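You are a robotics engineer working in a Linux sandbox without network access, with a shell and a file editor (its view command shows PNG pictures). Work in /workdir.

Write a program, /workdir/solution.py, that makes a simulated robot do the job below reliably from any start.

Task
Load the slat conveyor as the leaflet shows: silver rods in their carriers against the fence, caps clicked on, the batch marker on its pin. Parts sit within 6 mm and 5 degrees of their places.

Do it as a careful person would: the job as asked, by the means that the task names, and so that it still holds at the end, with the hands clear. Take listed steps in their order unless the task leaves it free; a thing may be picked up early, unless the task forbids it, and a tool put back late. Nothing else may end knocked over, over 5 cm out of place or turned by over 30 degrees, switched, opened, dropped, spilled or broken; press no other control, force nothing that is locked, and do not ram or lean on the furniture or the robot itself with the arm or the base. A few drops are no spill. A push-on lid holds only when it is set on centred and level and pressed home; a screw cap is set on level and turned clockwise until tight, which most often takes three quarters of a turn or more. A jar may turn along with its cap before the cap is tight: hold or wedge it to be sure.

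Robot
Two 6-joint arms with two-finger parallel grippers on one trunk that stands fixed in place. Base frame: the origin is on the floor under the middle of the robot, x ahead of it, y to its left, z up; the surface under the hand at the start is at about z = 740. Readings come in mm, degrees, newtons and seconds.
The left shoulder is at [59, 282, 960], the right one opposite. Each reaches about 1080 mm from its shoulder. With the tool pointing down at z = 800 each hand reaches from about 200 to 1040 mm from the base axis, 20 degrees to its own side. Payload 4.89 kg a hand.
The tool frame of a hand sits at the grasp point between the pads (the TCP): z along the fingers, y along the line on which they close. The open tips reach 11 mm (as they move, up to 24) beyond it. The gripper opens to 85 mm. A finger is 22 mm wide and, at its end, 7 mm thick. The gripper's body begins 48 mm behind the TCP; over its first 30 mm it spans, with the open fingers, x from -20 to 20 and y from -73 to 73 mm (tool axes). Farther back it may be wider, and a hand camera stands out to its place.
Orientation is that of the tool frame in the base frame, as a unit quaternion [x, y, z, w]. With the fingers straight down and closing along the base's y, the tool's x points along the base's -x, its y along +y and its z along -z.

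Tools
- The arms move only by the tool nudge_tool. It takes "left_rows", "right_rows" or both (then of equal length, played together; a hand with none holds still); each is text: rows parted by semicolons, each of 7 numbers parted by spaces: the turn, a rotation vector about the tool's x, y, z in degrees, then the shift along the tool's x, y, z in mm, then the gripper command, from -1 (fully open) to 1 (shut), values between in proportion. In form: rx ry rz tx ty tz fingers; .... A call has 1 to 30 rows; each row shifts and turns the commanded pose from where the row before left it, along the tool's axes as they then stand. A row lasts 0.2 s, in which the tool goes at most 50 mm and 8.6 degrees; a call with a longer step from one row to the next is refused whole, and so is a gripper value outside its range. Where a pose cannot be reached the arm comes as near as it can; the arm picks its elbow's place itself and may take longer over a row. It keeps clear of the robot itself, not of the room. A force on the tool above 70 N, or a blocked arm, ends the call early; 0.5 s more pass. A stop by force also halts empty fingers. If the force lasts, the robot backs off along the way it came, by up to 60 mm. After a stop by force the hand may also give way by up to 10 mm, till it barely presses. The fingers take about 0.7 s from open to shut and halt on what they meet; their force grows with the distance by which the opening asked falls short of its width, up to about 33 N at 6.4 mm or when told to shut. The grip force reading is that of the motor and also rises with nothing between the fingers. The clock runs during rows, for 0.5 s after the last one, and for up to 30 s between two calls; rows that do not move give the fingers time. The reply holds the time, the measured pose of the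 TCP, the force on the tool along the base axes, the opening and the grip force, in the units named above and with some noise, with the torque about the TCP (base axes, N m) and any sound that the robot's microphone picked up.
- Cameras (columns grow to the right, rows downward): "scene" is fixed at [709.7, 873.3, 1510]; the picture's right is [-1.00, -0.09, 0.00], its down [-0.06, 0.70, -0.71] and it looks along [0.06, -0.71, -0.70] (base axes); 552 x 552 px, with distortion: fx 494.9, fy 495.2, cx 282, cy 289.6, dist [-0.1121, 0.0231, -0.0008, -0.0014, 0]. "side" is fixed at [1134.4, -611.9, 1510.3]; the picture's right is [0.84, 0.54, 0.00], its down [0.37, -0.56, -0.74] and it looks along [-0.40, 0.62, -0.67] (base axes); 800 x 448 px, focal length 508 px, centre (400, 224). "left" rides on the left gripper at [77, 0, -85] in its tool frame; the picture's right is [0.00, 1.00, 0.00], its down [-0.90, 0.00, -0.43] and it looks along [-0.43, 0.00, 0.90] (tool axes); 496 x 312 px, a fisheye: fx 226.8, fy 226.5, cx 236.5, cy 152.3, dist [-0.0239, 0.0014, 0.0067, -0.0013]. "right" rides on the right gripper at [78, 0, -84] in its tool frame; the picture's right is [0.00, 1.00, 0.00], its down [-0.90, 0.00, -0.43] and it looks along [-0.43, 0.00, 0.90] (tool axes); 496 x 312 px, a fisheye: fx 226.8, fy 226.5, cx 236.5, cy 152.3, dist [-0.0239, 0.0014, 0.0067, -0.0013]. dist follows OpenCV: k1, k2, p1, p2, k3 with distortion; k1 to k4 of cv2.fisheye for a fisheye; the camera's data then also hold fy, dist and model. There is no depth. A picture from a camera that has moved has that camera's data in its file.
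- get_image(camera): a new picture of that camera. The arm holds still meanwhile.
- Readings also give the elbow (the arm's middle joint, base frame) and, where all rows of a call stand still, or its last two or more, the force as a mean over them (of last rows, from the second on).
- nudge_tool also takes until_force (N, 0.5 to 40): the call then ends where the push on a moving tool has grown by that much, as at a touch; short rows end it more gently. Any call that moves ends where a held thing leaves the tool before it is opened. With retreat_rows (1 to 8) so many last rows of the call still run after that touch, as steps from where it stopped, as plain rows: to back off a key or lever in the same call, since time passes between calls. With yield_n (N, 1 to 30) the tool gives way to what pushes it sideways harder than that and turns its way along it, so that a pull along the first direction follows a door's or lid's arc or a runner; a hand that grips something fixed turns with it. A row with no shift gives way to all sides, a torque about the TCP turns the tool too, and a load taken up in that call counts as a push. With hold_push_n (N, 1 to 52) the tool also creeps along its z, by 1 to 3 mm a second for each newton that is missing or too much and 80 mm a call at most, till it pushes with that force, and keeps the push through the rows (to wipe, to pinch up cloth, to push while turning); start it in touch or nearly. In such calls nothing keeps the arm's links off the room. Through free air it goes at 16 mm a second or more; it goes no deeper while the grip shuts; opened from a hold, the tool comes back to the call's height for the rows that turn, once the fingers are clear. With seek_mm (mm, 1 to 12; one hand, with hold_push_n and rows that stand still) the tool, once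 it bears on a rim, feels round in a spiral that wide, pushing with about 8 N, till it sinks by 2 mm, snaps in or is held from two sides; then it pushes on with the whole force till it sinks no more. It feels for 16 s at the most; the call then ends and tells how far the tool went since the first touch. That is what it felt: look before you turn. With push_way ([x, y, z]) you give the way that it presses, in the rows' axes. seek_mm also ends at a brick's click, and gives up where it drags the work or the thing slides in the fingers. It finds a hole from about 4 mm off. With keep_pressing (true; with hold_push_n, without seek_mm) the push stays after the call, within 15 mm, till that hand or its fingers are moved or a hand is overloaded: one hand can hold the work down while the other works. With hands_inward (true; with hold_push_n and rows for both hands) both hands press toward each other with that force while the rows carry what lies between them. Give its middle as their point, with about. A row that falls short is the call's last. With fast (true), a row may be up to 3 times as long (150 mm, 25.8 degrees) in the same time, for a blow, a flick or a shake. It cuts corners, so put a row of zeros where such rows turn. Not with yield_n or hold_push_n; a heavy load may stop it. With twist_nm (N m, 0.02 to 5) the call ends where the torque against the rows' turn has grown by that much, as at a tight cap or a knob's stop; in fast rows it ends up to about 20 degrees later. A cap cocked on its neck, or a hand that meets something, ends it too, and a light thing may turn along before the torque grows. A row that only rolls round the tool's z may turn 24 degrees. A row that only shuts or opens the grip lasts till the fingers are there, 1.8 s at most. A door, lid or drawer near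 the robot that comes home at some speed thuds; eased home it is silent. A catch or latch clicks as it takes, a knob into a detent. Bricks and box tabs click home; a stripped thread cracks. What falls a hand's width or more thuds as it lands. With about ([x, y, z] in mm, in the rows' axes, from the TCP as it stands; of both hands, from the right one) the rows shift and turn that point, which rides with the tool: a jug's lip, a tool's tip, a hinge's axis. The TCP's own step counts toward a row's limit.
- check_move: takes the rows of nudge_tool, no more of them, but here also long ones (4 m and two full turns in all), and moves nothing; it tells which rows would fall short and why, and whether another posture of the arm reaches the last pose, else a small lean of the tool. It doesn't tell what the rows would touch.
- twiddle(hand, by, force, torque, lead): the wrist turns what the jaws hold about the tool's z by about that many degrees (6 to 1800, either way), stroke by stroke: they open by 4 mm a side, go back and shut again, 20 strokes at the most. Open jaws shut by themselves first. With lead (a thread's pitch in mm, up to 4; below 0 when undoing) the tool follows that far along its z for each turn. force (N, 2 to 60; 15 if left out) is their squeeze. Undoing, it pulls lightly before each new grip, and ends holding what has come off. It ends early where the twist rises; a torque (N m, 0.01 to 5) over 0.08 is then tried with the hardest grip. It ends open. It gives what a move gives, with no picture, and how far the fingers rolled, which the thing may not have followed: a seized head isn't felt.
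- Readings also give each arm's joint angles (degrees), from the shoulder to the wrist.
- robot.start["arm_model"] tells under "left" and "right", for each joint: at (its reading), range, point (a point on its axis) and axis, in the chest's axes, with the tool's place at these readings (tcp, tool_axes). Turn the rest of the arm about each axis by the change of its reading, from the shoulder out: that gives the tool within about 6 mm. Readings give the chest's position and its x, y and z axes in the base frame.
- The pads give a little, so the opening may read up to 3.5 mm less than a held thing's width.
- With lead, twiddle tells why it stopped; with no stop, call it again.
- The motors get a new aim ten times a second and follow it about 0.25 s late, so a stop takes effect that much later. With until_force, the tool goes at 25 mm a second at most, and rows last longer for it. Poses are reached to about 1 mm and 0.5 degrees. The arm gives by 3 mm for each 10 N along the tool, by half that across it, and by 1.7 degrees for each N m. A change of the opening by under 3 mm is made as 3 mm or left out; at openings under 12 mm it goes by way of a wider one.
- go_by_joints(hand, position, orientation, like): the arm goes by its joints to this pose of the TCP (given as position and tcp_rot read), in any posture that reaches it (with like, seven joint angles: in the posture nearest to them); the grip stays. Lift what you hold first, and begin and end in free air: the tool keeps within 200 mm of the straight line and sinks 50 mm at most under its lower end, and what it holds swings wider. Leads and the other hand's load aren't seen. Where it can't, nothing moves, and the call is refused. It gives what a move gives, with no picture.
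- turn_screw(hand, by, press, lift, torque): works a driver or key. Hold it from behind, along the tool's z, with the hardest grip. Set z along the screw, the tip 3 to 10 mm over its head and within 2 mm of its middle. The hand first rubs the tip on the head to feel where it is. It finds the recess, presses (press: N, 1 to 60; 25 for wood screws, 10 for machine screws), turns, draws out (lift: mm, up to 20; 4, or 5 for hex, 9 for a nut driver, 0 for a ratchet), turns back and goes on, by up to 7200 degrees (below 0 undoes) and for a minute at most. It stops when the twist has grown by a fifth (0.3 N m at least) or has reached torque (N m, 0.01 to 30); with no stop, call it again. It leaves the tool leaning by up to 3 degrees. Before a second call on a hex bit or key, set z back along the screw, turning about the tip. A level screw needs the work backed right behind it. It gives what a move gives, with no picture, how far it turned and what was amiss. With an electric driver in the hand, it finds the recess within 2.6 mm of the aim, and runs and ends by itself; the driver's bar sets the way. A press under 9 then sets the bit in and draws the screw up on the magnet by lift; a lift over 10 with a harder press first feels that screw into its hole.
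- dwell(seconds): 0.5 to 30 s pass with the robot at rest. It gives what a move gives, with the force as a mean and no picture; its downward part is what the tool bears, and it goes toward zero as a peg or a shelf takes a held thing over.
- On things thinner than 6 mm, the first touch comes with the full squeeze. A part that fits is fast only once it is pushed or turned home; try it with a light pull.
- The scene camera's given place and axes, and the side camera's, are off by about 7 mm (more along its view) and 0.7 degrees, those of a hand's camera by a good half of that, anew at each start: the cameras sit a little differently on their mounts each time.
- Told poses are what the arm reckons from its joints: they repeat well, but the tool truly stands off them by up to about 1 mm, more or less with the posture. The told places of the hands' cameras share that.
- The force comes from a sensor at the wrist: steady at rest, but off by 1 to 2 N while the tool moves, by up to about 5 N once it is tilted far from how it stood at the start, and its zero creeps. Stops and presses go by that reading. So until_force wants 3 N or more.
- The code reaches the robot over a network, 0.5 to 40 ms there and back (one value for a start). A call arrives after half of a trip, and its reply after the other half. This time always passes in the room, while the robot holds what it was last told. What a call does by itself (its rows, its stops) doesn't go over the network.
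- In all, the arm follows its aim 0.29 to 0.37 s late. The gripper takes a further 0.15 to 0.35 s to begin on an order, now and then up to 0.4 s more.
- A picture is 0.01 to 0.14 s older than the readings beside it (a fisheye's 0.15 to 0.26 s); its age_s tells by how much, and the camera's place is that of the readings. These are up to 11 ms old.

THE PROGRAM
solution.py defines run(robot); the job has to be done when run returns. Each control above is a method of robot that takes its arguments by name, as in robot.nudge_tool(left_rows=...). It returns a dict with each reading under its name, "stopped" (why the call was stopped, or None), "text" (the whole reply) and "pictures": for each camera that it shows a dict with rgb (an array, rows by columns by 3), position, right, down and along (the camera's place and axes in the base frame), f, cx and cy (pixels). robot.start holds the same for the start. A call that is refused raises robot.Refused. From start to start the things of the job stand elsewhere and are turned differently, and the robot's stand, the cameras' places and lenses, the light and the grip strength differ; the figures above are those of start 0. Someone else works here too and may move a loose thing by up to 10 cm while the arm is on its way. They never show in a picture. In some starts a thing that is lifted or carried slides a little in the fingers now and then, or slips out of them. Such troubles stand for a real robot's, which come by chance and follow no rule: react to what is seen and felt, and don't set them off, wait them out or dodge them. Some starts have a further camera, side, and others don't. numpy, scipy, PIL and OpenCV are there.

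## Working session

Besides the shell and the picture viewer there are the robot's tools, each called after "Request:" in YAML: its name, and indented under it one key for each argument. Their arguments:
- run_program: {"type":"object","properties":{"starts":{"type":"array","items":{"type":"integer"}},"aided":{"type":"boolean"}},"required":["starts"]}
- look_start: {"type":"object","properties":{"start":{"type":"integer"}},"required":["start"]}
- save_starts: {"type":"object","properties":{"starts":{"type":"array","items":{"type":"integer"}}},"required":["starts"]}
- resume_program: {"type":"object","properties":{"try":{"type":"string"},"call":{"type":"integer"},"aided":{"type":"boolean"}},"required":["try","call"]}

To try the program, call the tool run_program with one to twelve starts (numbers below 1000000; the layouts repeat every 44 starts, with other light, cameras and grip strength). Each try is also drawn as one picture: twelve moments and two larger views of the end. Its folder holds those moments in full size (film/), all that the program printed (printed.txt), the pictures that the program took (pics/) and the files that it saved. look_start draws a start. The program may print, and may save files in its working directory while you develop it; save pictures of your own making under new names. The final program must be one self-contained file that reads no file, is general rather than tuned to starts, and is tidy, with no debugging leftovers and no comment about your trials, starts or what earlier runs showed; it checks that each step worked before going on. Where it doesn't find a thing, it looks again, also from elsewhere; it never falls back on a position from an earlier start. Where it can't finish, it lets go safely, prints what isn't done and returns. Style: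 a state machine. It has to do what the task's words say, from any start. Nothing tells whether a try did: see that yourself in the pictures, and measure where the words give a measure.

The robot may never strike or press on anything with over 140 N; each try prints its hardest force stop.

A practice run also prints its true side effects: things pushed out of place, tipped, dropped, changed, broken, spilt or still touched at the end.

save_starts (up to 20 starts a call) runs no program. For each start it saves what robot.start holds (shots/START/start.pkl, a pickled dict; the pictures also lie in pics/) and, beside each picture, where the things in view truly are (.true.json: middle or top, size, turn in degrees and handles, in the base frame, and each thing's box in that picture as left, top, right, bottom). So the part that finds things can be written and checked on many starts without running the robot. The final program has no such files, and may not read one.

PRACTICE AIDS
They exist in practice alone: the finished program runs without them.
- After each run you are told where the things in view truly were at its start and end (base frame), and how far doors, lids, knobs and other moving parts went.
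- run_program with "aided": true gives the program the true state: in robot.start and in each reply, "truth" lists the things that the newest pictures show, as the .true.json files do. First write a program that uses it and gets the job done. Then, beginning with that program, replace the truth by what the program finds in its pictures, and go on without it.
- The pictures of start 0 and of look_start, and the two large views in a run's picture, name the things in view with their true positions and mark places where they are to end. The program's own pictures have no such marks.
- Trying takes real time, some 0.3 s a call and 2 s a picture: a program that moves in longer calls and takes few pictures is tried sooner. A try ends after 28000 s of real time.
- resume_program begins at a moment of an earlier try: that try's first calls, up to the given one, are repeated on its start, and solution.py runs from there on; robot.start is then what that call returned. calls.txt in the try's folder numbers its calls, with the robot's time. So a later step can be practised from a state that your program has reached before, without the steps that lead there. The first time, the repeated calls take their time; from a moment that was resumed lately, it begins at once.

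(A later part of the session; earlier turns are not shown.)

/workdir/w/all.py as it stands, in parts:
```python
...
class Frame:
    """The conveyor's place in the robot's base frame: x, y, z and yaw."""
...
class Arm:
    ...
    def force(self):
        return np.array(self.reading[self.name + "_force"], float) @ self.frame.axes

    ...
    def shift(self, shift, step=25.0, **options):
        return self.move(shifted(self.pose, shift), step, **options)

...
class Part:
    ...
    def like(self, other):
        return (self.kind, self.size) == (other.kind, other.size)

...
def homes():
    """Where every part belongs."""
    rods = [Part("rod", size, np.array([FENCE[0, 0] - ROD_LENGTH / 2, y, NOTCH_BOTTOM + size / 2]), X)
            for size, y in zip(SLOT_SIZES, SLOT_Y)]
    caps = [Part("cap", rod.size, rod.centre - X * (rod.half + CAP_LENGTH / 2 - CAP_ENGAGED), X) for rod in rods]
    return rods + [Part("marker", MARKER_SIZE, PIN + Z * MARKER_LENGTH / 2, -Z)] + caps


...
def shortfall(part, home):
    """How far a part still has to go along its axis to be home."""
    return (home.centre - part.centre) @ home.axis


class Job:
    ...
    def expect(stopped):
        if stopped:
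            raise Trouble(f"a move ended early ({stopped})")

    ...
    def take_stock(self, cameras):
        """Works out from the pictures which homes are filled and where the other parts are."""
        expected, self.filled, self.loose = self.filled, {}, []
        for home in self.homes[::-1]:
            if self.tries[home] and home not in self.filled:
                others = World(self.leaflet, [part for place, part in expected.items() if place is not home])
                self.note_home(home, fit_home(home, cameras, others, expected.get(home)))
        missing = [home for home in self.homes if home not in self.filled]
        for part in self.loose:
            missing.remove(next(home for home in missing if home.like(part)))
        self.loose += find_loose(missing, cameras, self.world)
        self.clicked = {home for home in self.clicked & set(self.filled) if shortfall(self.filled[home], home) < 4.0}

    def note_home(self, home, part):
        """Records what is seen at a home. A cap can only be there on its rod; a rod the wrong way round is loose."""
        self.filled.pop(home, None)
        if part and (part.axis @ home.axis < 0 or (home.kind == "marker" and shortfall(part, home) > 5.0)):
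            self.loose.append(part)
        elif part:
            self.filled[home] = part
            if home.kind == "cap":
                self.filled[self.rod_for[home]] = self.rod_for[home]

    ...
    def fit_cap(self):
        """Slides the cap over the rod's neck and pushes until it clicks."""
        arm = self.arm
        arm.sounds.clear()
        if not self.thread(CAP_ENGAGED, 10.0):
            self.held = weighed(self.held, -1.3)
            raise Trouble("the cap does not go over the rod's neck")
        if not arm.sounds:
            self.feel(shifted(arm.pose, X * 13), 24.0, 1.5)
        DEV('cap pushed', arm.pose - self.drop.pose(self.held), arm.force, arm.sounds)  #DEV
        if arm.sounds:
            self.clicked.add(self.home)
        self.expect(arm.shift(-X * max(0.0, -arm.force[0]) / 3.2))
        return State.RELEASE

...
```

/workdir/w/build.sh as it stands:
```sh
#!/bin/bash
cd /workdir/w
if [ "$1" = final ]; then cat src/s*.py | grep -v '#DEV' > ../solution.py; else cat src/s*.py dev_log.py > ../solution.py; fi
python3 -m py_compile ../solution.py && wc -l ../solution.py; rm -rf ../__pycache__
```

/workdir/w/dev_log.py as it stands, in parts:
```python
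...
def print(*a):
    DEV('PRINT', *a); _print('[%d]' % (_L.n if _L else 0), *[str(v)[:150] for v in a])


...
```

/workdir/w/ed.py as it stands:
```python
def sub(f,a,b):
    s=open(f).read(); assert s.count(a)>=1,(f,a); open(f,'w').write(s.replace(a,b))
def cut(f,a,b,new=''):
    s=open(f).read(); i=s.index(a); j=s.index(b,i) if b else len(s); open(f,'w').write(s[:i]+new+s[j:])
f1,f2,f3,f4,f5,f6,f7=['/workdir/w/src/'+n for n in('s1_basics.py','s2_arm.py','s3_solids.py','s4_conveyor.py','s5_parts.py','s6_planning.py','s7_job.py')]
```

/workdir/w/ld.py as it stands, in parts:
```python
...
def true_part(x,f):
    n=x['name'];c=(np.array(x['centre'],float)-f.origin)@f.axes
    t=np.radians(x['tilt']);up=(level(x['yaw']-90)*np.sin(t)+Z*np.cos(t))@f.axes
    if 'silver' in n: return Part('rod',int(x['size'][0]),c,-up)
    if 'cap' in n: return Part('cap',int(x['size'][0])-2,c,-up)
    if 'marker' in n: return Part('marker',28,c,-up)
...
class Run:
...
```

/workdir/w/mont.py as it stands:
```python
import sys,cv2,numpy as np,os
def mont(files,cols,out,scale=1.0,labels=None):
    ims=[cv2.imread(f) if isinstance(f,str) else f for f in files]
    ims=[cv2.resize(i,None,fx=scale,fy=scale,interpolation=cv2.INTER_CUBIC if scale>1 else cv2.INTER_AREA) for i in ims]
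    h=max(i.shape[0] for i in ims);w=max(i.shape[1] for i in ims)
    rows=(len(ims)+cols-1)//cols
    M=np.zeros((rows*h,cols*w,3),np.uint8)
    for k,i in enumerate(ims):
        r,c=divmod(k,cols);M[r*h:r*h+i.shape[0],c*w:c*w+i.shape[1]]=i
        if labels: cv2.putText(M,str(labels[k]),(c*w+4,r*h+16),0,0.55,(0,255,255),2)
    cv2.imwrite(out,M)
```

Request:
run_program:
  starts: [141,142]
  aided: true

```text
start 141: the program ran to its end; ended at 919 s after 489 calls; force stops 0; side effects: none; picture: runs/022_start141/film.png
truly, at the start (base frame, mm): medium silver rod middle [867.0, -346.0, 752.0], turned -91.0 degrees; thin silver rod middle [924.0, 471.0, 750.0], turned -62.0 degrees; thick silver rod middle [851.0, 293.0, 756.0], turned 89.0 degrees; thin silver rod middle [841.0, -260.0, 750.0], turned 75.0 degrees; medium silver rod middle [804.0, 376.0, 752.0], turned -95.0 degrees; thick silver rod middle [921.0, -435.0, 756.0], turned 120.0 degrees; thin silver rod middle [831.0, 236.0, 750.0], turned -90.0 degrees; batch marker middle [967.0, 376.0, 771.0], turned -50.0 degrees; blue rod cap middle [844.0, 66.0, 749.0], turned -7.0 degrees; red rod cap middle [759.0, -122.0, 749.0], turned -69.0 degrees; yellow rod cap middle [831.0, -127.0, 749.0], turned 15.0 degrees; red rod cap middle [822.0, 144.0, 749.0], turned 62.0 degrees; blue rod cap middle [806.0, -47.0, 749.0], turned 112.0 degrees; yellow rod cap middle [783.0, 23.0, 749.0], turned 38.0 degrees; red rod cap middle [757.0, 146.0, 749.0], turned -104.0 degrees
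truly, at the end (base frame, mm): medium silver rod middle [976.0, -87.0, 843.0], turned -90.0 degrees; thin silver rod middle [976.0, 87.0, 841.0], turned -90.0 degrees; thick silver rod middle [976.0, -146.0, 847.0], turned -90.0 degrees; thin silver rod middle [976.0, -203.0, 841.0], turned -90.0 degrees; medium silver rod middle [976.0, 145.0, 843.0], turned -90.0 degrees; thick silver rod middle [976.0, 29.0, 847.0], turned -90.0 degrees; thin silver rod middle [976.0, -29.0, 841.0], turned -90.0 degrees; batch marker middle [1008.0, 203.0, 846.0], turned -51.0 degrees; blue rod cap middle [893.0, 145.0, 843.0], turned 90.0 degrees; red rod cap middle [893.0, -203.0, 841.0], turned -90.0 degrees; yellow rod cap middle [893.0, -146.0, 847.0], turned 90.0 degrees; red rod cap middle [893.0, -29.0, 841.0], turned -90.0 degrees; blue rod cap middle [893.0, -86.0, 843.0], turned 90.0 degrees; yellow rod cap middle [893.0, 29.0, 847.0], turned -90.0 degrees; red rod cap middle [893.0, 87.0, 841.0], turned -90.0 degrees

start 142: the program ran to its end; ended at 922 s after 513 calls; force stops 0; side effects: none; picture: runs/022_start142/film.png
truly, at the start (base frame, mm): medium silver rod middle [714.0, -397.0, 752.0], turned -85.0 degrees; thin silver rod middle [782.0, 408.0, 750.0], turned -84.0 degrees; thick silver rod middle [691.0, 256.0, 756.0], turned 82.0 degrees; thin silver rod middle [699.0, -259.0, 750.0], turned 127.0 degrees; medium silver rod middle [759.0, 341.0, 752.0], turned -91.0 degrees; thick silver rod middle [710.0, -520.0, 756.0], turned 106.0 degrees; thin silver rod middle [648.0, 175.0, 750.0], turned -89.0 degrees; batch marker middle [975.0, 293.0, 771.0], turned 19.0 degrees; blue rod cap middle [717.0, -6.0, 749.0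], turned 7.0 degrees; red rod cap middle [723.0, -110.0, 749.0], turned 129.0 degrees; yellow rod cap middle [573.0, -229.0, 749.0], turned -94.0 degrees; red rod cap middle [652.0, 105.0, 749.0], turned 8.0 degrees; blue rod cap middle [675.0, -150.0, 749.0], turned 17.0 degrees; yellow rod cap middle [728.0, 82.0, 749.0], turned 168.0 degrees; red rod cap middle [632.0, 34.0, 749.0], turned 15.0 degrees
truly, at the end (base frame, mm): medium silver rod middle [826.0, -137.0, 843.0], turned -90.0 degrees; thin silver rod middle [826.0, 37.0, 841.0], turned -90.0 degrees; thick silver rod middle [826.0, -21.0, 847.0], turned -90.0 degrees; thin silver rod middle [826.0, -252.0, 841.0], turned -90.0 degrees; medium silver rod middle [826.0, 94.0, 843.0], turned -90.0 degrees; thick silver rod middle [826.0, -195.0, 847.0], turned -90.0 degrees; thin silver rod middle [826.0, -79.0, 841.0], turned -90.0 degrees; batch marker middle [858.0, 153.0, 846.0], turned 19.0 degrees; blue rod cap middle [743.0, 94.0, 843.0], turned -90.0 degrees; red rod cap middle [743.0, -252.0, 841.0], turned -90.0 degrees; yellow rod cap middle [743.0, -195.0, 847.0], turned -90.0 degrees; red rod cap middle [743.0, -80.0, 841.0], turned 90.0 degrees; blue rod cap middle [743.0, -137.0, 843.0], turned 90.0 degrees; yellow rod cap middle [743.0, -21.0, 847.0], turned -90.0 degrees; red rod cap middle [743.0, 37.0, 841.0], turned -90.0 degrees
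```

```bash
cd /workdir/runs; for s in 141 142; do grep -A3 -E "pushed [0-9]|PUSH_HOME" 022_start$s/dev.txt | grep -E "pushed|heard|STOP" | grep -v "cap pushed" | cut -c1-150; echo; done; grep -E " home .*rod" 022_start141/dev.txt | head -8 | cut -c1-120
```

```text
57 t121 pushed 25 mm rod 0.17 [-1.   0.1  0.5] []
87 t173 pushed 20 mm rod 0.78 [-2.   0.2  0.2] []
231 t444 pushed 32 mm rod 0.69 [-0.9 -0.8 -3.3] []
261 t501 pushed 20 mm rod 0.89 [-1.8 -0.5 -2.9] []
310 t594 heard snap
310 t594 pushed blue cap 1.16 [-5.  -0.2  0.4] [snap]
338 t641 heard snap
338 t641 pushed red cap 1.25 [-5.   0.   1.9] [snap]
365 t689 heard snap
365 t689 pushed yellow cap 0.99 [-4.2  0.2  1.5] [snap]
460 t861 heard snap
460 t861 pushed red cap 2.03 [-7.6 -1.2 -1. ] [snap]

99 t188 pushed 25 mm rod 0.32 [-3.  -0.1  0. ] []
131 t243 pushed 20 mm rod -0.20 [-2.7 -0.4 -0.3] []
269 t481 pushed 20 mm rod -0.80 [ 0.5 -0.6 -2.1] []
323 t578 heard snap
323 t578 pushed blue cap 0.82 [-6.6  0.3  0.4] [snap]
350 t625 heard snap
350 t625 pushed red cap 0.63 [-6.6 -1.2  0.2] [snap]
382 t682 heard snap
382 t682 pushed yellow cap -0.40 [-3.2 -1.  -2.3] [snap]
484 t866 heard snap
484 t866 pushed red cap 0.35 [-4.3  0.4 -0.3] [snap]

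50 t106 home 25 mm rod [-8.6 -0.1  0. ] 0.85 33 None
80 t159 home 20 mm rod [-8.  -0.9  0.2] 0.77 31 None
132 t255 home 32 mm rod [-2.3  1.1 -0.2] 0.57 21 None
157 t303 home 20 mm rod [-1.1 -1.2 -0.1] 0.80 20 None
180 t346 home 25 mm rod [0. 0. 0.] 0.85 27 None
224 t430 home 32 mm rod [-9.8  1.2 -0.1] 0.73 33 None
256 t489 home 20 mm rod [-9.5 -0.1 -0. ] 0.81 37 None
```

```bash
cd /workdir/w; cat > fin.py <<'E'
from ld import *
# final errors of all parts, from the last truth seen of each
def final(run):
    R=Run(run);tf=Frame([np.rint((R.f.place[0]-8)/50)*50+8,np.rint(R.f.place[1]/50)*50,740,0]);H=homes();E=[None]*15
    for nm,kw,r in R.L:
        for x in r.get('truth') or []:
            p=true_part(x,tf)
            for i,h in enumerate(H):
                if p and h.like(p) and np.linalg.norm(p.centre-h.centre)<12: E[i]=p.centre-h.centre
    return R,np.array([e if e is not None else [99]*3 for e in E])
if __name__=='__main__':
  for run in sorted(sum([glob.glob('/workdir/runs/'+a) for a in sys.argv[1:]],[])):
    run=os.path.basename(run);R,E=final(run)
    print(run,'rod x',E[:7,0].round().astype(int),'cap x',E[8:,0].round().astype(int),'yz %.1f'%np.abs(E[:,1:]).max(),'troubles',sum(k=='PRINT' for n,k,v in R.notes))
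E
python3 fin.py '017_*' '021_*'
```

```text
017_start44 rod x [ 0  0  0  0  0  0 -1] cap x [ 0  0  0  0 99  0 -1] yz 99.0 troubles 2
017_start45 rod x [-1 -2 -1 -1 -1 -1  0] cap x [-2 -2 -1 -1 -1 -1  0] yz 1.0 troubles 0
017_start46 rod x [-2 -2 -2 -1  0  0  0] cap x [-2 -2 -2 -1  0  0  0] yz 1.0 troubles 0
017_start47 rod x [ 0  0  0  0  0  0 -1] cap x [ 0  0  0  0  0  0 -1] yz 1.0 troubles 1
017_start48 rod x [0 0 0 0 0 0 0] cap x [0 0 0 0 0 0 0] yz 1.0 troubles 1
017_start49 rod x [ 0  0 -2 -1  0  0 -1] cap x [ 0  0 -2 -1  0  0 -1] yz 1.0 troubles 0
017_start50 rod x [0 0 0 0 0 0 0] cap x [0 0 0 0 0 0 0] yz 1.0 troubles 1
017_start51 rod x [ 0  0  0  0 -1  0 -1] cap x [ 0  0  0  0 -1  0 -1] yz 1.0 troubles 1
017_start52 rod x [ 0 -1  0 -1  0 -1  0] cap x [ 0 -1  0 -1  0 -1  0] yz 1.0 troubles 1
017_start53 rod x [ 0  0 -1  0  0  0  0] cap x [ 0  0 -1  0  0  0  0] yz 1.0 troubles 1
017_start54 rod x [-1  0 -2  0  0  0  0] cap x [-1  0 -2  0  0  0  0] yz 1.0 troubles 1
017_start55 rod x [ 0 -1  0 -3  0  0  0] cap x [ 0 -1  0 -3  0  0  0] yz 1.0 troubles 1
021_start100 rod x [ 0  0 -1  0  0  0 -2] cap x [ 0  0 -1  0  0  0 -2] yz 1.0 troubles 0
021_start101 rod x [ 0 -1 -1  0  0  0 -1] cap x [ 0 -1 -1  0  0  0 -1] yz 1.0 troubles 0
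021_start102 rod x [-1  0 -1  0 -1  0  0] cap x [-1  0 -1  0 -1  0  0] yz 1.0 troubles 0
021_start104 rod x [-1  0  0 -1 -1 -1 -2] cap x [-1  0  0 -2 -1 -1 -2] yz 1.0 troubles 0
021_start105 rod x [ 0  0  0 -1  0 -1  0] cap x [ 0  0  0 -2  0 -1  0] yz 1.0 troubles 1
021_start106 rod x [ 0 -1  0  0  0 -1  0] cap x [ 0 -1  0  0  0 -1  0] yz 1.0 troubles 0
021_start107 rod x [0 0 0 0 0 0 0] cap x [ 0 -1  0  0  0  0  0] yz 1.0 troubles 0
021_start132 rod x [ 0  0  0  0  0 -1 -1] cap x [ 0  0  0  0  0 -1 -1] yz 1.0 troubles 4
021_start96 rod x [0 0 0 0 0 0 0] cap x [0 0 0 0 0 0 0] yz 1.0 troubles 2
021_start97 rod x [ 0  0  0  0 -1  0  0] cap x [ 0  0  0  0 -1  0  0] yz 1.0 troubles 1
021_start98 rod x [-1  0 -1  0 -1 -1 -1] cap x [-1  0 -1  0 -1 -1 -1] yz 1.0 troubles 1
021_start99 rod x [-1 -1 -1  0 -1  0  0] cap x [-1 -1 -1  0 -1  0  0] yz 1.0 troubles 0
```

```bash
cd /workdir/w; cat > fin2.py <<'E'
from ld import *
D=[]
for run in sorted(sum([glob.glob('/workdir/runs/'+a) for a in sys.argv[1:]],[])):
    run=os.path.basename(run);R=Run(run);tf=Frame([np.rint((R.f.place[0]-8)/50)*50+8,np.rint(R.f.place[1]/50)*50,740,0]);H=homes()
    for i,(n,k,v) in enumerate(R.notes):
        if k=='cap pushed':
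            hi=[x for x in R.notes[:i] if x[1]=='plan'][-1][2][0];h=H[hi-8];row=[v[1][0]]
            for m in range(n,n+4):
                T=[p for p in (true_part(x,tf) for x in R.L[m][2].get('truth') or []) if p and p.like(h) and np.linalg.norm(p.centre-h.centre)<12]
                row.append(T[0].centre[0]-h.centre[0] if T else np.nan)
            D.append(row+[bool(R.L[n][2]['stopped'])])
D=np.array(D);print(len(D),np.nanmean(D,0));print(D[np.argsort(D[:,4])][:10]);print(np.percentile(D[:,0],[0,10,50,90,100]))
E
python3 fin2.py '017_*' '021_*'
```

```text
167 [-8.23 -0.43 -0.7  -0.72 -0.72  0.69]
[[-2.4 -5.3 -6.3 -6.3 -6.3  1. ]
 [ 0.3 -2.3 -2.3 -3.3 -3.3  1. ]
 [-8.1 -0.3 -2.3 -2.3 -2.3  1. ]
 [-7.6 -0.3 -1.3 -2.3 -2.3  1. ]
 [ 0.9 -1.3 -2.3 -2.3 -2.3  1. ]
 [-0.5 -2.3 -2.3 -2.3 -2.3  1. ]
 [-5.7 -0.3 -2.3 -2.3 -2.3  1. ]
 [-7.9 -0.3 -2.3 -2.3 -2.3  1. ]
 [ 3.8 -2.3 -2.3 -2.3 -2.3  1. ]
 [-6.9 -0.3 -2.3 -2.3 -2.3  1. ]]
[-27.1  -23.2   -3.8    0.38   5.  ]
```

```bash
cd /workdir/w; python3 - <<'E'
from ed import *
sub(f7,"        self.expect(arm.shift(-X * max(0.0, -arm.force[0]) / 3.2))\n","        self.expect(arm.shift(X * (2.5 + min(0.0, arm.force[0]) / 3.2)))\n")
sub(f7,"        self.clicked = {home for home in self.clicked & set(self.filled) if shortfall(self.filled[home], home) < 4.0}\n","")
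sub(f7,"""        self.filled.pop(home, None)
        if part and""","""        self.filled.pop(home, None)
        if part is None or shortfall(part, home) > 4.0:
            self.clicked.discard(home)
        if part and""")
E
./build.sh
```

```text
1995 ../solution.py
```

Request:
run_program:
  starts: [133,134,135,136,137,138,139,140,143,144,145,146]
  aided: true

```text
start 133: the program ran to its end; ended at 840 s after 459 calls; force stops 0; side effects: none; picture: runs/023_start133/film.png
truly, at the start (base frame, mm): medium silver rod middle [786.0, -414.0, 752.0], turned -81.0 degrees; thin silver rod middle [819.0, 402.0, 750.0], turned -97.0 degrees; thick silver rod middle [746.0, 247.0, 756.0], turned 90.0 degrees; thin silver rod middle [755.0, -315.0, 750.0], turned 78.0 degrees; medium silver rod middle [831.0, 318.0, 752.0], turned -79.0 degrees; thick silver rod middle [808.0, -500.0, 756.0], turned 86.0 degrees; thin silver rod middle [786.0, 195.0, 750.0], turned -95.0 degrees; batch marker middle [1072.0, 359.0, 771.0], turned 174.0 degrees; blue rod cap middle [697.0, 97.0, 749.0], turned 79.0 degrees; red rod cap middle [696.0, -94.0, 749.0], turned -118.0 degrees; yellow rod cap middle [745.0, -244.0, 749.0], turned -49.0 degrees; red rod cap middle [774.0, 139.0, 749.0], turned 173.0 degrees; blue rod cap middle [767.0, -175.0, 749.0], turned -71.0 degrees; yellow rod cap middle [800.0, -100.0, 749.0], turned 6.0 degrees; red rod cap middle [755.0, 31.0, 749.0], turned 154.0 degrees
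truly, at the end (base frame, mm): medium silver rod middle [926.0, -138.0, 843.0], turned -90.0 degrees; thin silver rod middle [926.0, 36.0, 841.0], turned -90.0 degrees; thick silver rod middle [926.0, -20.0, 847.0], turned -90.0 degrees; thin silver rod middle [926.0, -253.0, 841.0], turned -90.0 degrees; medium silver rod middle [926.0, 94.0, 843.0], turned -90.0 degrees; thick silver rod middle [926.0, -195.0, 847.0], turned -90.0 degrees; thin silver rod middle [926.0, -79.0, 841.0], turned -90.0 degrees; batch marker middle [958.0, 154.0, 846.0], turned 174.0 degrees; blue rod cap middle [843.0, 94.0, 843.0], turned 90.0 degrees; red rod cap middle [843.0, -79.0, 841.0], turned -90.0 degrees; yellow rod cap middle [843.0, -195.0, 847.0], turned -90.0 degrees; red rod cap middle [843.0, 36.0, 841.0], turned 90.0 degrees; blue rod cap middle [843.0, -137.0, 843.0], turned 90.0 degrees; yellow rod cap middle [843.0, -20.0, 847.0], turned 90.0 degrees; red rod cap middle [843.0, -253.0, 841.0], turned -90.0 degrees
[225] grasp: the blue cap is no longer where it was

start 134: the program ran to its end; ended at 879 s after 476 calls; force stops 0; side effects: none; picture: runs/023_start134/film.png
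truly, at the start (base frame, mm): medium silver rod middle [771.0, -229.0, 752.0], turned -92.0 degrees; thin silver rod middle [711.0, 571.0, 750.0], turned -84.0 degrees; thick silver rod middle [784.0, 400.0, 756.0], turned 95.0 degrees; thin silver rod middle [755.0, -149.0, 750.0], turned 105.0 degrees; medium silver rod middle [767.0, 472.0, 752.0], turned -82.0 degrees; thick silver rod middle [770.0, -290.0, 756.0], turned 86.0 degrees; thin silver rod middle [723.0, 334.0, 750.0], turned -93.0 degrees; batch marker middle [925.0, 433.0, 771.0], turned 152.0 degrees; blue rod cap middle [612.0, 267.0, 749.0], turned 64.0 degrees; red rod cap middle [704.0, 6.0, 749.0], turned -136.0 degrees; yellow rod cap middle [792.0, 36.0, 749.0], turned 30.0 degrees; red rod cap middle [785.0, 219.0, 749.0], turned 100.0 degrees; blue rod cap middle [723.0, -64.0, 749.0], turned 46.0 degrees; yellow rod cap middle [725.0, 240.0, 749.0], turned 87.0 degrees; red rod cap middle [705.0, 108.0, 749.0], turned -1.0 degrees
truly, at the end (base frame, mm): medium silver rod middle [876.0, 14.0, 843.0], turned -90.0 degrees; thin silver rod middle [876.0, 187.0, 841.0], turned -90.0 degrees; thick silver rod middle [876.0, 129.0, 847.0], turned -90.0 degrees; thin silver rod middle [876.0, -103.0, 841.0], turned -90.0 degrees; medium silver rod middle [876.0, 245.0, 843.0], turned -90.0 degrees; thick silver rod middle [876.0, -45.0, 847.0], turned -90.0 degrees; thin silver rod middle [876.0, 71.0, 841.0], turned -90.0 degrees; batch marker middle [908.0, 303.0, 846.0], turned 152.0 degrees; blue rod cap middle [793.0, 244.0, 843.0], turned 90.0 degrees; red rod cap middle [793.0, -103.0, 841.0], turned -90.0 degrees; yellow rod cap middle [793.0, -45.0, 847.0], turned 82.0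 degrees; red rod cap middle [793.0, 186.0, 841.0], turned -90.0 degrees; blue rod cap middle [793.0, 13.0, 843.0], turned 90.0 degrees; yellow rod cap middle [793.0, 128.0, 847.0], turned -90.0 degrees; red rod cap middle [793.0, 71.0, 841.0], turned 90.0 degrees
[261] grasp: the blue cap is no longer where it was

start 135: the program ran to its end; ended at 1018 s after 547 calls; force stops 0; side effects: none; picture: runs/023_start135/film.png
truly, at the start (base frame, mm): medium silver rod middle [793.0, -351.0, 752.0], turned -96.0 degrees; thin silver rod middle [779.0, 494.0, 750.0], turned -108.0 degrees; thick silver rod middle [740.0, 315.0, 756.0], turned 91.0 degrees; thin silver rod middle [714.0, -260.0, 750.0], turned 80.0 degrees; medium silver rod middle [723.0, 374.0, 752.0], turned -87.0 degrees; thick silver rod middle [769.0, -452.0, 756.0], turned 124.0 degrees; thin silver rod middle [702.0, 253.0, 750.0], turned -97.0 degrees; batch marker middle [1032.0, 439.0, 771.0], turned 18.0 degrees; blue rod cap middle [796.0, 83.0, 749.0], turned -13.0 degrees; red rod cap middle [754.0, -157.0, 749.0], turned 17.0 degrees; yellow rod cap middle [669.0, -136.0, 749.0], turned 95.0 degrees; red rod cap middle [741.0, 188.0, 749.0], turned 164.0 degrees; blue rod cap middle [749.0, -105.0, 749.0], turned -105.0 degrees; yellow rod cap middle [744.0, -28.0, 749.0], turned 70.0 degrees; red rod cap middle [812.0, 14.0, 749.0], turned -57.0 degrees
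truly, at the end (base frame, mm): medium silver rod middle [876.0, -87.0, 843.0], turned -90.0 degrees; thin silver rod middle [876.0, 87.0, 841.0], turned -90.0 degrees; thick silver rod middle [876.0, 29.0, 847.0], turned -90.0 degrees; thin silver rod middle [876.0, -203.0, 841.0], turned -90.0 degrees; medium silver rod middle [876.0, 145.0, 843.0], turned -90.0 degrees; thick silver rod middle [876.0, -145.0, 847.0], turned -90.0 degrees; thin silver rod middle [876.0, -29.0, 841.0], turned -90.0 degrees; batch marker middle [908.0, 203.0, 846.0], turned 18.0 degrees; blue rod cap middle [793.0, -87.0, 843.0], turned -90.0 degrees; red rod cap middle [793.0, -203.0, 841.0], turned -90.0 degrees; yellow rod cap middle [793.0, 29.0, 847.0], turned 90.0 degrees; red rod cap middle [793.0, 86.0, 841.0], turned 90.0 degrees; blue rod cap middle [793.0, 145.0, 843.0], turned 90.0 degrees; yellow rod cap middle [793.0, -145.0, 847.0], turned -90.0 degrees; red rod cap middle [793.0, -29.0, 841.0], turned 90.0 degrees
[42] carry: a move ended early (stopped in row 19 (left hand): the held thing left the tool; the commanded pose is now the measured one)
[378] grasp: the red cap is no longer where it was

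start 136: the program ran to its end; ended at 783 s after 438 calls; force stops 0; side effects: none; picture: runs/023_start136/film.png
truly, at the start (base frame, mm): medium silver rod middle [753.0, -187.0, 752.0], turned -84.0 degrees; thin silver rod middle [738.0, 593.0, 750.0], turned -108.0 degrees; thick silver rod middle [703.0, 449.0, 756.0], turned 93.0 degrees; thin silver rod middle [774.0, -133.0, 750.0], turned 87.0 degrees; medium silver rod middle [720.0, 505.0, 752.0], turned -87.0 degrees; thick silver rod middle [827.0, -292.0, 756.0], turned 55.0 degrees; thin silver rod middle [725.0, 400.0, 750.0], turned -90.0 degrees; batch marker middle [915.0, 547.0, 771.0], turned -8.0 degrees; blue rod cap middle [765.0, 248.0, 749.0], turned 92.0 degrees; red rod cap middle [749.0, 120.0, 749.0], turned -7.0 degrees; yellow rod cap middle [750.0, -63.0, 749.0], turned 123.0 degrees; red rod cap middle [718.0, 250.0, 749.0], turned -124.0 degrees; blue rod cap middle [793.0, 166.0, 749.0], turned -177.0 degrees; yellow rod cap middle [637.0, 212.0, 749.0], turned 140.0 degrees; red rod cap middle [665.0, 137.0, 749.0], turned 165.0 degrees
truly, at the end (base frame, mm): medium silver rod middle [876.0, 62.0, 843.0], turned -90.0 degrees; thin silver rod middle [876.0, 237.0, 841.0], turned -90.0 degrees; thick silver rod middle [876.0, 179.0, 847.0], turned -90.0 degrees; thin silver rod middle [876.0, -53.0, 841.0], turned -90.0 degrees; medium silver rod middle [876.0, 295.0, 843.0], turned -90.0 degrees; thick silver rod middle [876.0, 6.0, 847.0], turned -90.0 degrees; thin silver rod middle [876.0, 121.0, 841.0], turned -90.0 degrees; batch marker middle [908.0, 353.0, 846.0], turned -8.0 degrees; blue rod cap middle [793.0, 295.0, 843.0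], turned -90.0 degrees; red rod cap middle [793.0, -54.0, 841.0], turned 90.0 degrees; yellow rod cap middle [793.0, 6.0, 847.0], turned -90.0 degrees; red rod cap middle [793.0, 121.0, 841.0], turned -90.0 degrees; blue rod cap middle [793.0, 63.0, 843.0], turned 90.0 degrees; yellow rod cap middle [793.0, 179.0, 847.0], turned 90.0 degrees; red rod cap middle [793.0, 237.0, 841.0], turned 90.0 degrees

start 137: the program ran to its end; ended at 763 s after 422 calls; force stops 0; side effects: none; picture: runs/023_start137/film.png
truly, at the start (base frame, mm): medium silver rod middle [785.0, -242.0, 752.0], turned -74.0 degrees; thin silver rod middle [801.0, 602.0, 750.0], turned -79.0 degrees; thick silver rod middle [709.0, 394.0, 756.0], turned 88.0 degrees; thin silver rod middle [763.0, -170.0, 750.0], turned 93.0 degrees; medium silver rod middle [806.0, 479.0, 752.0], turned -95.0 degrees; thick silver rod middle [746.0, -342.0, 756.0], turned 74.0 degrees; thin silver rod middle [725.0, 338.0, 750.0], turned -85.0 degrees; batch marker middle [937.0, 434.0, 771.0], turned -43.0 degrees; blue rod cap middle [687.0, 193.0, 749.0], turned -154.0 degrees; red rod cap middle [736.0, -24.0, 749.0], turned 70.0 degrees; yellow rod cap middle [699.0, -117.0, 749.0], turned 166.0 degrees; red rod cap middle [736.0, 268.0, 749.0], turned 153.0 degrees; blue rod cap middle [691.0, 47.0, 749.0], turned 25.0 degrees; yellow rod cap middle [786.0, 202.0, 749.0], turned 33.0 degrees; red rod cap middle [705.0, 124.0, 749.0], turned -33.0 degrees
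truly, at the end (base frame, mm): medium silver rod middle [876.0, 13.0, 843.0], turned -89.0 degrees; thin silver rod middle [876.0, 187.0, 841.0], turned -90.0 degrees; thick silver rod middle [876.0, 129.0, 847.0], turned -90.0 degrees; thin silver rod middle [876.0, -103.0, 841.0], turned -90.0 degrees; medium silver rod middle [876.0, 245.0, 843.0], turned -90.0 degrees; thick silver rod middle [876.0, -45.0, 847.0], turned -90.0 degrees; thin silver rod middle [876.0, 70.0, 841.0], turned -90.0 degrees; batch marker middle [908.0, 303.0, 846.0], turned -43.0 degrees; blue rod cap middle [793.0, 244.0, 843.0], turned -90.0 degrees; red rod cap middle [793.0, -104.0, 841.0], turned -90.0 degrees; yellow rod cap middle [793.0, -45.0, 847.0], turned -90.0 degrees; red rod cap middle [793.0, 186.0, 841.0], turned 90.0 degrees; blue rod cap middle [793.0, 12.0, 843.0], turned -89.0 degrees; yellow rod cap middle [793.0, 129.0, 847.0], turned 90.0 degrees; red rod cap middle [793.0, 70.0, 841.0], turned 90.0 degrees

start 138: the program ran to its end; ended at 767 s after 432 calls; force stops 0; side effects: none; picture: runs/023_start138/film.png
truly, at the start (base frame, mm): medium silver rod middle [812.0, -337.0, 752.0], turned -97.0 degrees; thin silver rod middle [739.0, 476.0, 750.0], turned -121.0 degrees; thick silver rod middle [754.0, 320.0, 756.0], turned 94.0 degrees; thin silver rod middle [705.0, -256.0, 750.0], turned 94.0 degrees; medium silver rod middle [724.0, 384.0, 752.0], turned -87.0 degrees; thick silver rod middle [804.0, -410.0, 756.0], turned 85.0 degrees; thin silver rod middle [757.0, 227.0, 750.0], turned -111.0 degrees; batch marker middle [1038.0, 316.0, 771.0], turned -18.0 degrees; blue rod cap middle [735.0, 148.0, 749.0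], turned -169.0 degrees; red rod cap middle [653.0, -193.0, 749.0], turned -154.0 degrees; yellow rod cap middle [744.0, -182.0, 749.0], turned 160.0 degrees; red rod cap middle [623.0, 179.0, 749.0], turned 110.0 degrees; blue rod cap middle [691.0, -61.0, 749.0], turned -51.0 degrees; yellow rod cap middle [765.0, 17.0, 749.0], turned -164.0 degrees; red rod cap middle [710.0, 95.0, 749.0], turned -123.0 degrees
truly, at the end (base frame, mm): medium silver rod middle [876.0, -88.0, 843.0], turned -90.0 degrees; thin silver rod middle [876.0, 86.0, 841.0], turned -90.0 degrees; thick silver rod middle [876.0, 28.0, 847.0], turned -90.0 degrees; thin silver rod middle [876.0, -203.0, 841.0], turned -90.0 degrees; medium silver rod middle [876.0, 144.0, 843.0], turned -90.0 degrees; thick silver rod middle [876.0, -145.0, 847.0], turned -90.0 degrees; thin silver rod middle [876.0, -30.0, 841.0], turned -90.0 degrees; batch marker middle [908.0, 203.0, 846.0], turned -18.0 degrees; blue rod cap middle [793.0, 144.0, 843.0], turned 90.0 degrees; red rod cap middle [793.0, -203.0, 841.0], turned -90.0 degrees; yellow rod cap middle [793.0, -145.0, 847.0], turned -90.0 degrees; red rod cap middle [793.0, 86.0, 841.0], turned 90.0 degrees; blue rod cap middle [793.0, -87.0, 843.0], turned 90.0 degrees; yellow rod cap middle [793.0, 28.0, 847.0], turned 90.0 degrees; red rod cap middle [793.0, -30.0, 841.0], turned -90.0 degrees

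start 139: the program ran to its end; ended at 807 s after 452 calls; force stops 0; side effects: none; picture: runs/023_start139/film.png
truly, at the start (base frame, mm): medium silver rod middle [880.0, -279.0, 752.0], turned -90.0 degrees; thin silver rod middle [905.0, 554.0, 750.0], turned -122.0 degrees; thick silver rod middle [831.0, 348.0, 756.0], turned 94.0 degrees; thin silver rod middle [823.0, -192.0, 750.0], turned 62.0 degrees; medium silver rod middle [847.0, 413.0, 752.0], turned -89.0 degrees; thick silver rod middle [805.0, -360.0, 756.0], turned 89.0 degrees; thin silver rod middle [775.0, 300.0, 750.0], turned -90.0 degrees; batch marker middle [1023.0, 424.0, 771.0], turned 0.0 degrees; blue rod cap middle [734.0, 130.0, 749.0], turned -104.0 degrees; red rod cap middle [717.0, -12.0, 749.0], turned 154.0 degrees; yellow rod cap middle [723.0, -282.0, 749.0], turned -118.0 degrees; red rod cap middle [697.0, 191.0, 749.0], turned 141.0 degrees; blue rod cap middle [721.0, -95.0, 749.0], turned 76.0 degrees; yellow rod cap middle [806.0, 30.0, 749.0], turned -124.0 degrees; red rod cap middle [676.0, 117.0, 749.0], turned 59.0 degrees
truly, at the end (base frame, mm): medium silver rod middle [926.0, -37.0, 843.0], turned -90.0 degrees; thin silver rod middle [926.0, 137.0, 841.0], turned -90.0 degrees; thick silver rod middle [926.0, 79.0, 847.0], turned -90.0 degrees; thin silver rod middle [926.0, -154.0, 841.0], turned -90.0 degrees; medium silver rod middle [926.0, 194.0, 843.0], turned -90.0 degrees; thick silver rod middle [926.0, -95.0, 847.0], turned -90.0 degrees; thin silver rod middle [926.0, 20.0, 841.0], turned -90.0 degrees; batch marker middle [957.0, 253.0, 846.0], turned 0.0 degrees; blue rod cap middle [843.0, 194.0, 843.0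], turned -90.0 degrees; red rod cap middle [843.0, -153.0, 841.0], turned 90.0 degrees; yellow rod cap middle [843.0, -95.0, 847.0], turned -90.0 degrees; red rod cap middle [843.0, 136.0, 841.0], turned 90.0 degrees; blue rod cap middle [843.0, -37.0, 843.0], turned 90.0 degrees; yellow rod cap middle [843.0, 79.0, 847.0], turned 90.0 degrees; red rod cap middle [843.0, 20.0, 841.0], turned 90.0 degrees
[261] grasp: a move ended early (stopped in row 9 (left hand): the held thing left the tool; the commanded pose is now the measured one)

start 140: the program ran to its end; ended at 880 s after 469 calls; force stops 0; side effects: none; picture: runs/023_start140/film.png
truly, at the start (base frame, mm): medium silver rod middle [770.0, -368.0, 752.0], turned -83.0 degrees; thin silver rod middle [793.0, 466.0, 750.0], turned -114.0 degrees; thick silver rod middle [779.0, 300.0, 756.0], turned 84.0 degrees; thin silver rod middle [804.0, -305.0, 750.0], turned 82.0 degrees; medium silver rod middle [797.0, 375.0, 752.0], turned -83.0 degrees; thick silver rod middle [753.0, -443.0, 756.0], turned 89.0 degrees; thin silver rod middle [772.0, 243.0, 750.0], turned -88.0 degrees; batch marker middle [989.0, 342.0, 771.0], turned -75.0 degrees; blue rod cap middle [855.0, -16.0, 749.0], turned 38.0 degrees; red rod cap middle [733.0, -51.0, 749.0], turned 15.0 degrees; yellow rod cap middle [782.0, -141.0, 749.0], turned 25.0 degrees; red rod cap middle [758.0, 89.0, 749.0], turned 122.0 degrees; blue rod cap middle [791.0, -78.0, 749.0], turned -93.0 degrees; yellow rod cap middle [834.0, 151.0, 749.0], turned 29.0 degrees; red rod cap middle [776.0, -13.0, 749.0], turned 96.0 degrees
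truly, at the end (base frame, mm): medium silver rod middle [926.0, -87.0, 843.0], turned -90.0 degrees; thin silver rod middle [926.0, 87.0, 841.0], turned -90.0 degrees; thick silver rod middle [926.0, 29.0, 847.0], turned -90.0 degrees; thin silver rod middle [926.0, -203.0, 841.0], turned -90.0 degrees; medium silver rod middle [926.0, 146.0, 843.0], turned -90.0 degrees; thick silver rod middle [925.0, -146.0, 847.0], turned -90.0 degrees; thin silver rod middle [926.0, -29.0, 841.0], turned -90.0 degrees; batch marker middle [958.0, 203.0, 846.0], turned -79.0 degrees; blue rod cap middle [843.0, -87.0, 843.0], turned -90.0 degrees; red rod cap middle [843.0, -29.0, 841.0], turned 90.0 degrees; yellow rod cap middle [842.0, -145.0, 847.0], turned 90.0 degrees; red rod cap middle [843.0, 86.0, 841.0], turned -90.0 degrees; blue rod cap middle [843.0, 146.0, 843.0], turned 90.0 degrees; yellow rod cap middle [843.0, 28.0, 847.0], turned 90.0 degrees; red rod cap middle [843.0, -203.0, 841.0], turned -90.0 degrees

start 143: the program ran to its end; ended at 823 s after 473 calls; force stops 0; side effects: none; picture: runs/023_start143/film.png
truly, at the start (base frame, mm): medium silver rod middle [780.0, -235.0, 752.0], turned -84.0 degrees; thin silver rod middle [784.0, 556.0, 750.0], turned -92.0 degrees; thick silver rod middle [704.0, 410.0, 756.0], turned 95.0 degrees; thin silver rod middle [782.0, -149.0, 750.0], turned 68.0 degrees; medium silver rod middle [753.0, 480.0, 752.0], turned -83.0 degrees; thick silver rod middle [823.0, -355.0, 756.0], turned 92.0 degrees; thin silver rod middle [756.0, 317.0, 750.0], turned -90.0 degrees; batch marker middle [963.0, 423.0, 771.0], turned -30.0 degrees; blue rod cap middle [805.0, 138.0, 749.0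], turned 119.0 degrees; red rod cap middle [718.0, -26.0, 749.0], turned 87.0 degrees; yellow rod cap middle [635.0, -89.0, 749.0], turned 14.0 degrees; red rod cap middle [716.0, 239.0, 749.0], turned 149.0 degrees; blue rod cap middle [772.0, 28.0, 749.0], turned -1.0 degrees; yellow rod cap middle [661.0, 124.0, 749.0], turned -55.0 degrees; red rod cap middle [782.0, -25.0, 749.0], turned 71.0 degrees
truly, at the end (base frame, mm): medium silver rod middle [876.0, 13.0, 843.0], turned -90.0 degrees; thin silver rod middle [876.0, 187.0, 841.0], turned -90.0 degrees; thick silver rod middle [876.0, 129.0, 847.0], turned -90.0 degrees; thin silver rod middle [876.0, -103.0, 841.0], turned -90.0 degrees; medium silver rod middle [876.0, 245.0, 843.0], turned -90.0 degrees; thick silver rod middle [876.0, -45.0, 847.0], turned -90.0 degrees; thin silver rod middle [876.0, 71.0, 841.0], turned -90.0 degrees; batch marker middle [908.0, 303.0, 846.0], turned 0.0 degrees; blue rod cap middle [793.0, 244.0, 843.0], turned -90.0 degrees; red rod cap middle [793.0, -102.0, 841.0], turned -90.0 degrees; yellow rod cap middle [793.0, -45.0, 847.0], turned 90.0 degrees; red rod cap middle [793.0, 186.0, 841.0], turned -90.0 degrees; blue rod cap middle [793.0, 13.0, 843.0], turned 90.0 degrees; yellow rod cap middle [793.0, 129.0, 847.0], turned -90.0 degrees; red rod cap middle [793.0, 71.0, 841.0], turned 90.0 degrees

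start 144: the program ran to its end; ended at 992 s after 522 calls; force stops 0; side effects: none; picture: runs/023_start144/film.png
truly, at the start (base frame, mm): medium silver rod middle [745.0, -223.0, 752.0], turned -91.0 degrees; thin silver rod middle [700.0, 572.0, 750.0], turned -119.0 degrees; thick silver rod middle [793.0, 402.0, 756.0], turned 86.0 degrees; thin silver rod middle [708.0, -166.0, 750.0], turned 82.0 degrees; medium silver rod middle [735.0, 476.0, 752.0], turned -92.0 degrees; thick silver rod middle [748.0, -336.0, 756.0], turned 121.0 degrees; thin silver rod middle [741.0, 275.0, 750.0], turned -76.0 degrees; batch marker middle [1047.0, 417.0, 771.0], turned -9.0 degrees; blue rod cap middle [696.0, 152.0, 749.0], turned -175.0 degrees; red rod cap middle [662.0, 7.0, 749.0], turned -41.0 degrees; yellow rod cap middle [755.0, -103.0, 749.0], turned -105.0 degrees; red rod cap middle [625.0, 211.0, 749.0], turned 146.0 degrees; blue rod cap middle [770.0, -27.0, 749.0], turned 43.0 degrees; yellow rod cap middle [773.0, 133.0, 749.0], turned -34.0 degrees; red rod cap middle [722.0, 29.0, 749.0], turned 71.0 degrees
truly, at the end (base frame, mm): medium silver rod middle [876.0, 13.0, 843.0], turned -90.0 degrees; thin silver rod middle [876.0, 187.0, 841.0], turned -90.0 degrees; thick silver rod middle [876.0, 129.0, 847.0], turned -90.0 degrees; thin silver rod middle [876.0, -103.0, 841.0], turned -90.0 degrees; medium silver rod middle [876.0, 244.0, 843.0], turned -90.0 degrees; thick silver rod middle [876.0, -45.0, 847.0], turned -90.0 degrees; thin silver rod middle [876.0, 71.0, 841.0], turned -90.0 degrees; batch marker middle [908.0, 303.0, 846.0], turned -9.0 degrees; blue rod cap middle [793.0, 244.0, 843.0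], turned 90.0 degrees; red rod cap middle [793.0, 70.0, 841.0], turned -90.0 degrees; yellow rod cap middle [793.0, -45.0, 847.0], turned 90.0 degrees; red rod cap middle [793.0, 187.0, 841.0], turned 90.0 degrees; blue rod cap middle [793.0, 13.0, 843.0], turned -90.0 degrees; yellow rod cap middle [793.0, 129.0, 847.0], turned 90.0 degrees; red rod cap middle [793.0, -103.0, 841.0], turned -90.0 degrees
[290] grasp: the yellow cap is no longer where it was
[406] fit cap: a move ended early (stopped in row 5 (right hand): the held thing left the tool; the commanded pose is now the measured one)

start 145: the program ran to its end; ended at 867 s after 504 calls; force stops 0; side effects: none; picture: runs/023_start145/film.png
truly, at the start (base frame, mm): medium silver rod middle [839.0, -418.0, 752.0], turned -115.0 degrees; thin silver rod middle [747.0, 423.0, 750.0], turned -102.0 degrees; thick silver rod middle [721.0, 260.0, 756.0], turned 85.0 degrees; thin silver rod middle [775.0, -312.0, 750.0], turned 74.0 degrees; medium silver rod middle [711.0, 328.0, 752.0], turned -83.0 degrees; thick silver rod middle [815.0, -535.0, 756.0], turned 80.0 degrees; thin silver rod middle [698.0, 206.0, 750.0], turned -86.0 degrees; batch marker middle [895.0, 348.0, 771.0], turned -25.0 degrees; blue rod cap middle [767.0, 116.0, 749.0], turned 106.0 degrees; red rod cap middle [677.0, -176.0, 749.0], turned 32.0 degrees; yellow rod cap middle [791.0, -101.0, 749.0], turned 153.0 degrees; red rod cap middle [634.0, 94.0, 749.0], turned -154.0 degrees; blue rod cap middle [645.0, -254.0, 749.0], turned -174.0 degrees; yellow rod cap middle [644.0, -12.0, 749.0], turned 73.0 degrees; red rod cap middle [612.0, -73.0, 749.0], turned -35.0 degrees
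truly, at the end (base frame, mm): medium silver rod middle [876.0, -138.0, 843.0], turned -90.0 degrees; thin silver rod middle [876.0, 36.0, 841.0], turned -90.0 degrees; thick silver rod middle [876.0, -21.0, 847.0], turned -90.0 degrees; thin silver rod middle [875.0, -254.0, 841.0], turned -90.0 degrees; medium silver rod middle [876.0, 95.0, 843.0], turned -90.0 degrees; thick silver rod middle [876.0, -195.0, 847.0], turned -90.0 degrees; thin silver rod middle [876.0, -79.0, 841.0], turned -90.0 degrees; batch marker middle [908.0, 153.0, 846.0], turned -51.0 degrees; blue rod cap middle [793.0, 95.0, 843.0], turned -90.0 degrees; red rod cap middle [792.0, -254.0, 841.0], turned 90.0 degrees; yellow rod cap middle [793.0, -195.0, 847.0], turned 90.0 degrees; red rod cap middle [793.0, 36.0, 841.0], turned -90.0 degrees; blue rod cap middle [793.0, -138.0, 843.0], turned -90.0 degrees; yellow rod cap middle [793.0, -21.0, 847.0], turned 90.0 degrees; red rod cap middle [793.0, -78.0, 841.0], turned -90.0 degrees
[266] carry: a move ended early (stopped in row 7 (left hand): the held thing left the tool; the commanded pose is now the measured one)

start 146: the program ran to its end; ended at 754 s after 426 calls; force stops 0; side effects: none; picture: runs/023_start146/film.png
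truly, at the start (base frame, mm): medium silver rod middle [777.0, -275.0, 752.0], turned -109.0 degrees; thin silver rod middle [778.0, 574.0, 750.0], turned -88.0 degrees; thick silver rod middle [684.0, 415.0, 756.0], turned 83.0 degrees; thin silver rod middle [676.0, -181.0, 750.0], turned 91.0 degrees; medium silver rod middle [702.0, 481.0, 752.0], turned -93.0 degrees; thick silver rod middle [789.0, -383.0, 756.0], turned 89.0 degrees; thin silver rod middle [647.0, 349.0, 750.0], turned -91.0 degrees; batch marker middle [817.0, 390.0, 771.0], turned -134.0 degrees; blue rod cap middle [630.0, 286.0, 749.0], turned 53.0 degrees; red rod cap middle [595.0, 117.0, 749.0], turned 154.0 degrees; yellow rod cap middle [584.0, -132.0, 749.0], turned 91.0 degrees; red rod cap middle [692.0, 278.0, 749.0], turned 52.0 degrees; blue rod cap middle [663.0, -119.0, 749.0], turned -104.0 degrees; yellow rod cap middle [648.0, 128.0, 749.0], turned -86.0 degrees; red rod cap middle [597.0, 67.0, 749.0], turned 90.0 degrees
truly, at the end (base frame, mm): medium silver rod middle [826.0, 13.0, 843.0], turned -90.0 degrees; thin silver rod middle [826.0, 187.0, 841.0], turned -90.0 degrees; thick silver rod middle [826.0, 129.0, 847.0], turned -90.0 degrees; thin silver rod middle [826.0, -104.0, 841.0], turned -90.0 degrees; medium silver rod middle [826.0, 245.0, 843.0], turned -90.0 degrees; thick silver rod middle [826.0, -45.0, 847.0], turned -90.0 degrees; thin silver rod middle [826.0, 71.0, 841.0], turned -90.0 degrees; batch marker middle [858.0, 303.0, 846.0], turned -43.0 degrees; blue rod cap middle [743.0, 244.0, 843.0], turned 90.0 degrees; red rod cap middle [743.0, 70.0, 841.0], turned 90.0 degrees; yellow rod cap middle [743.0, -45.0, 847.0], turned 90.0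 degrees; red rod cap middle [743.0, 187.0, 841.0], turned -90.0 degrees; blue rod cap middle [743.0, 13.0, 843.0], turned -90.0 degrees; yellow rod cap middle [743.0, 129.0, 847.0], turned 90.0 degrees; red rod cap middle [743.0, -104.0, 841.0], turned 90.0 degrees
```

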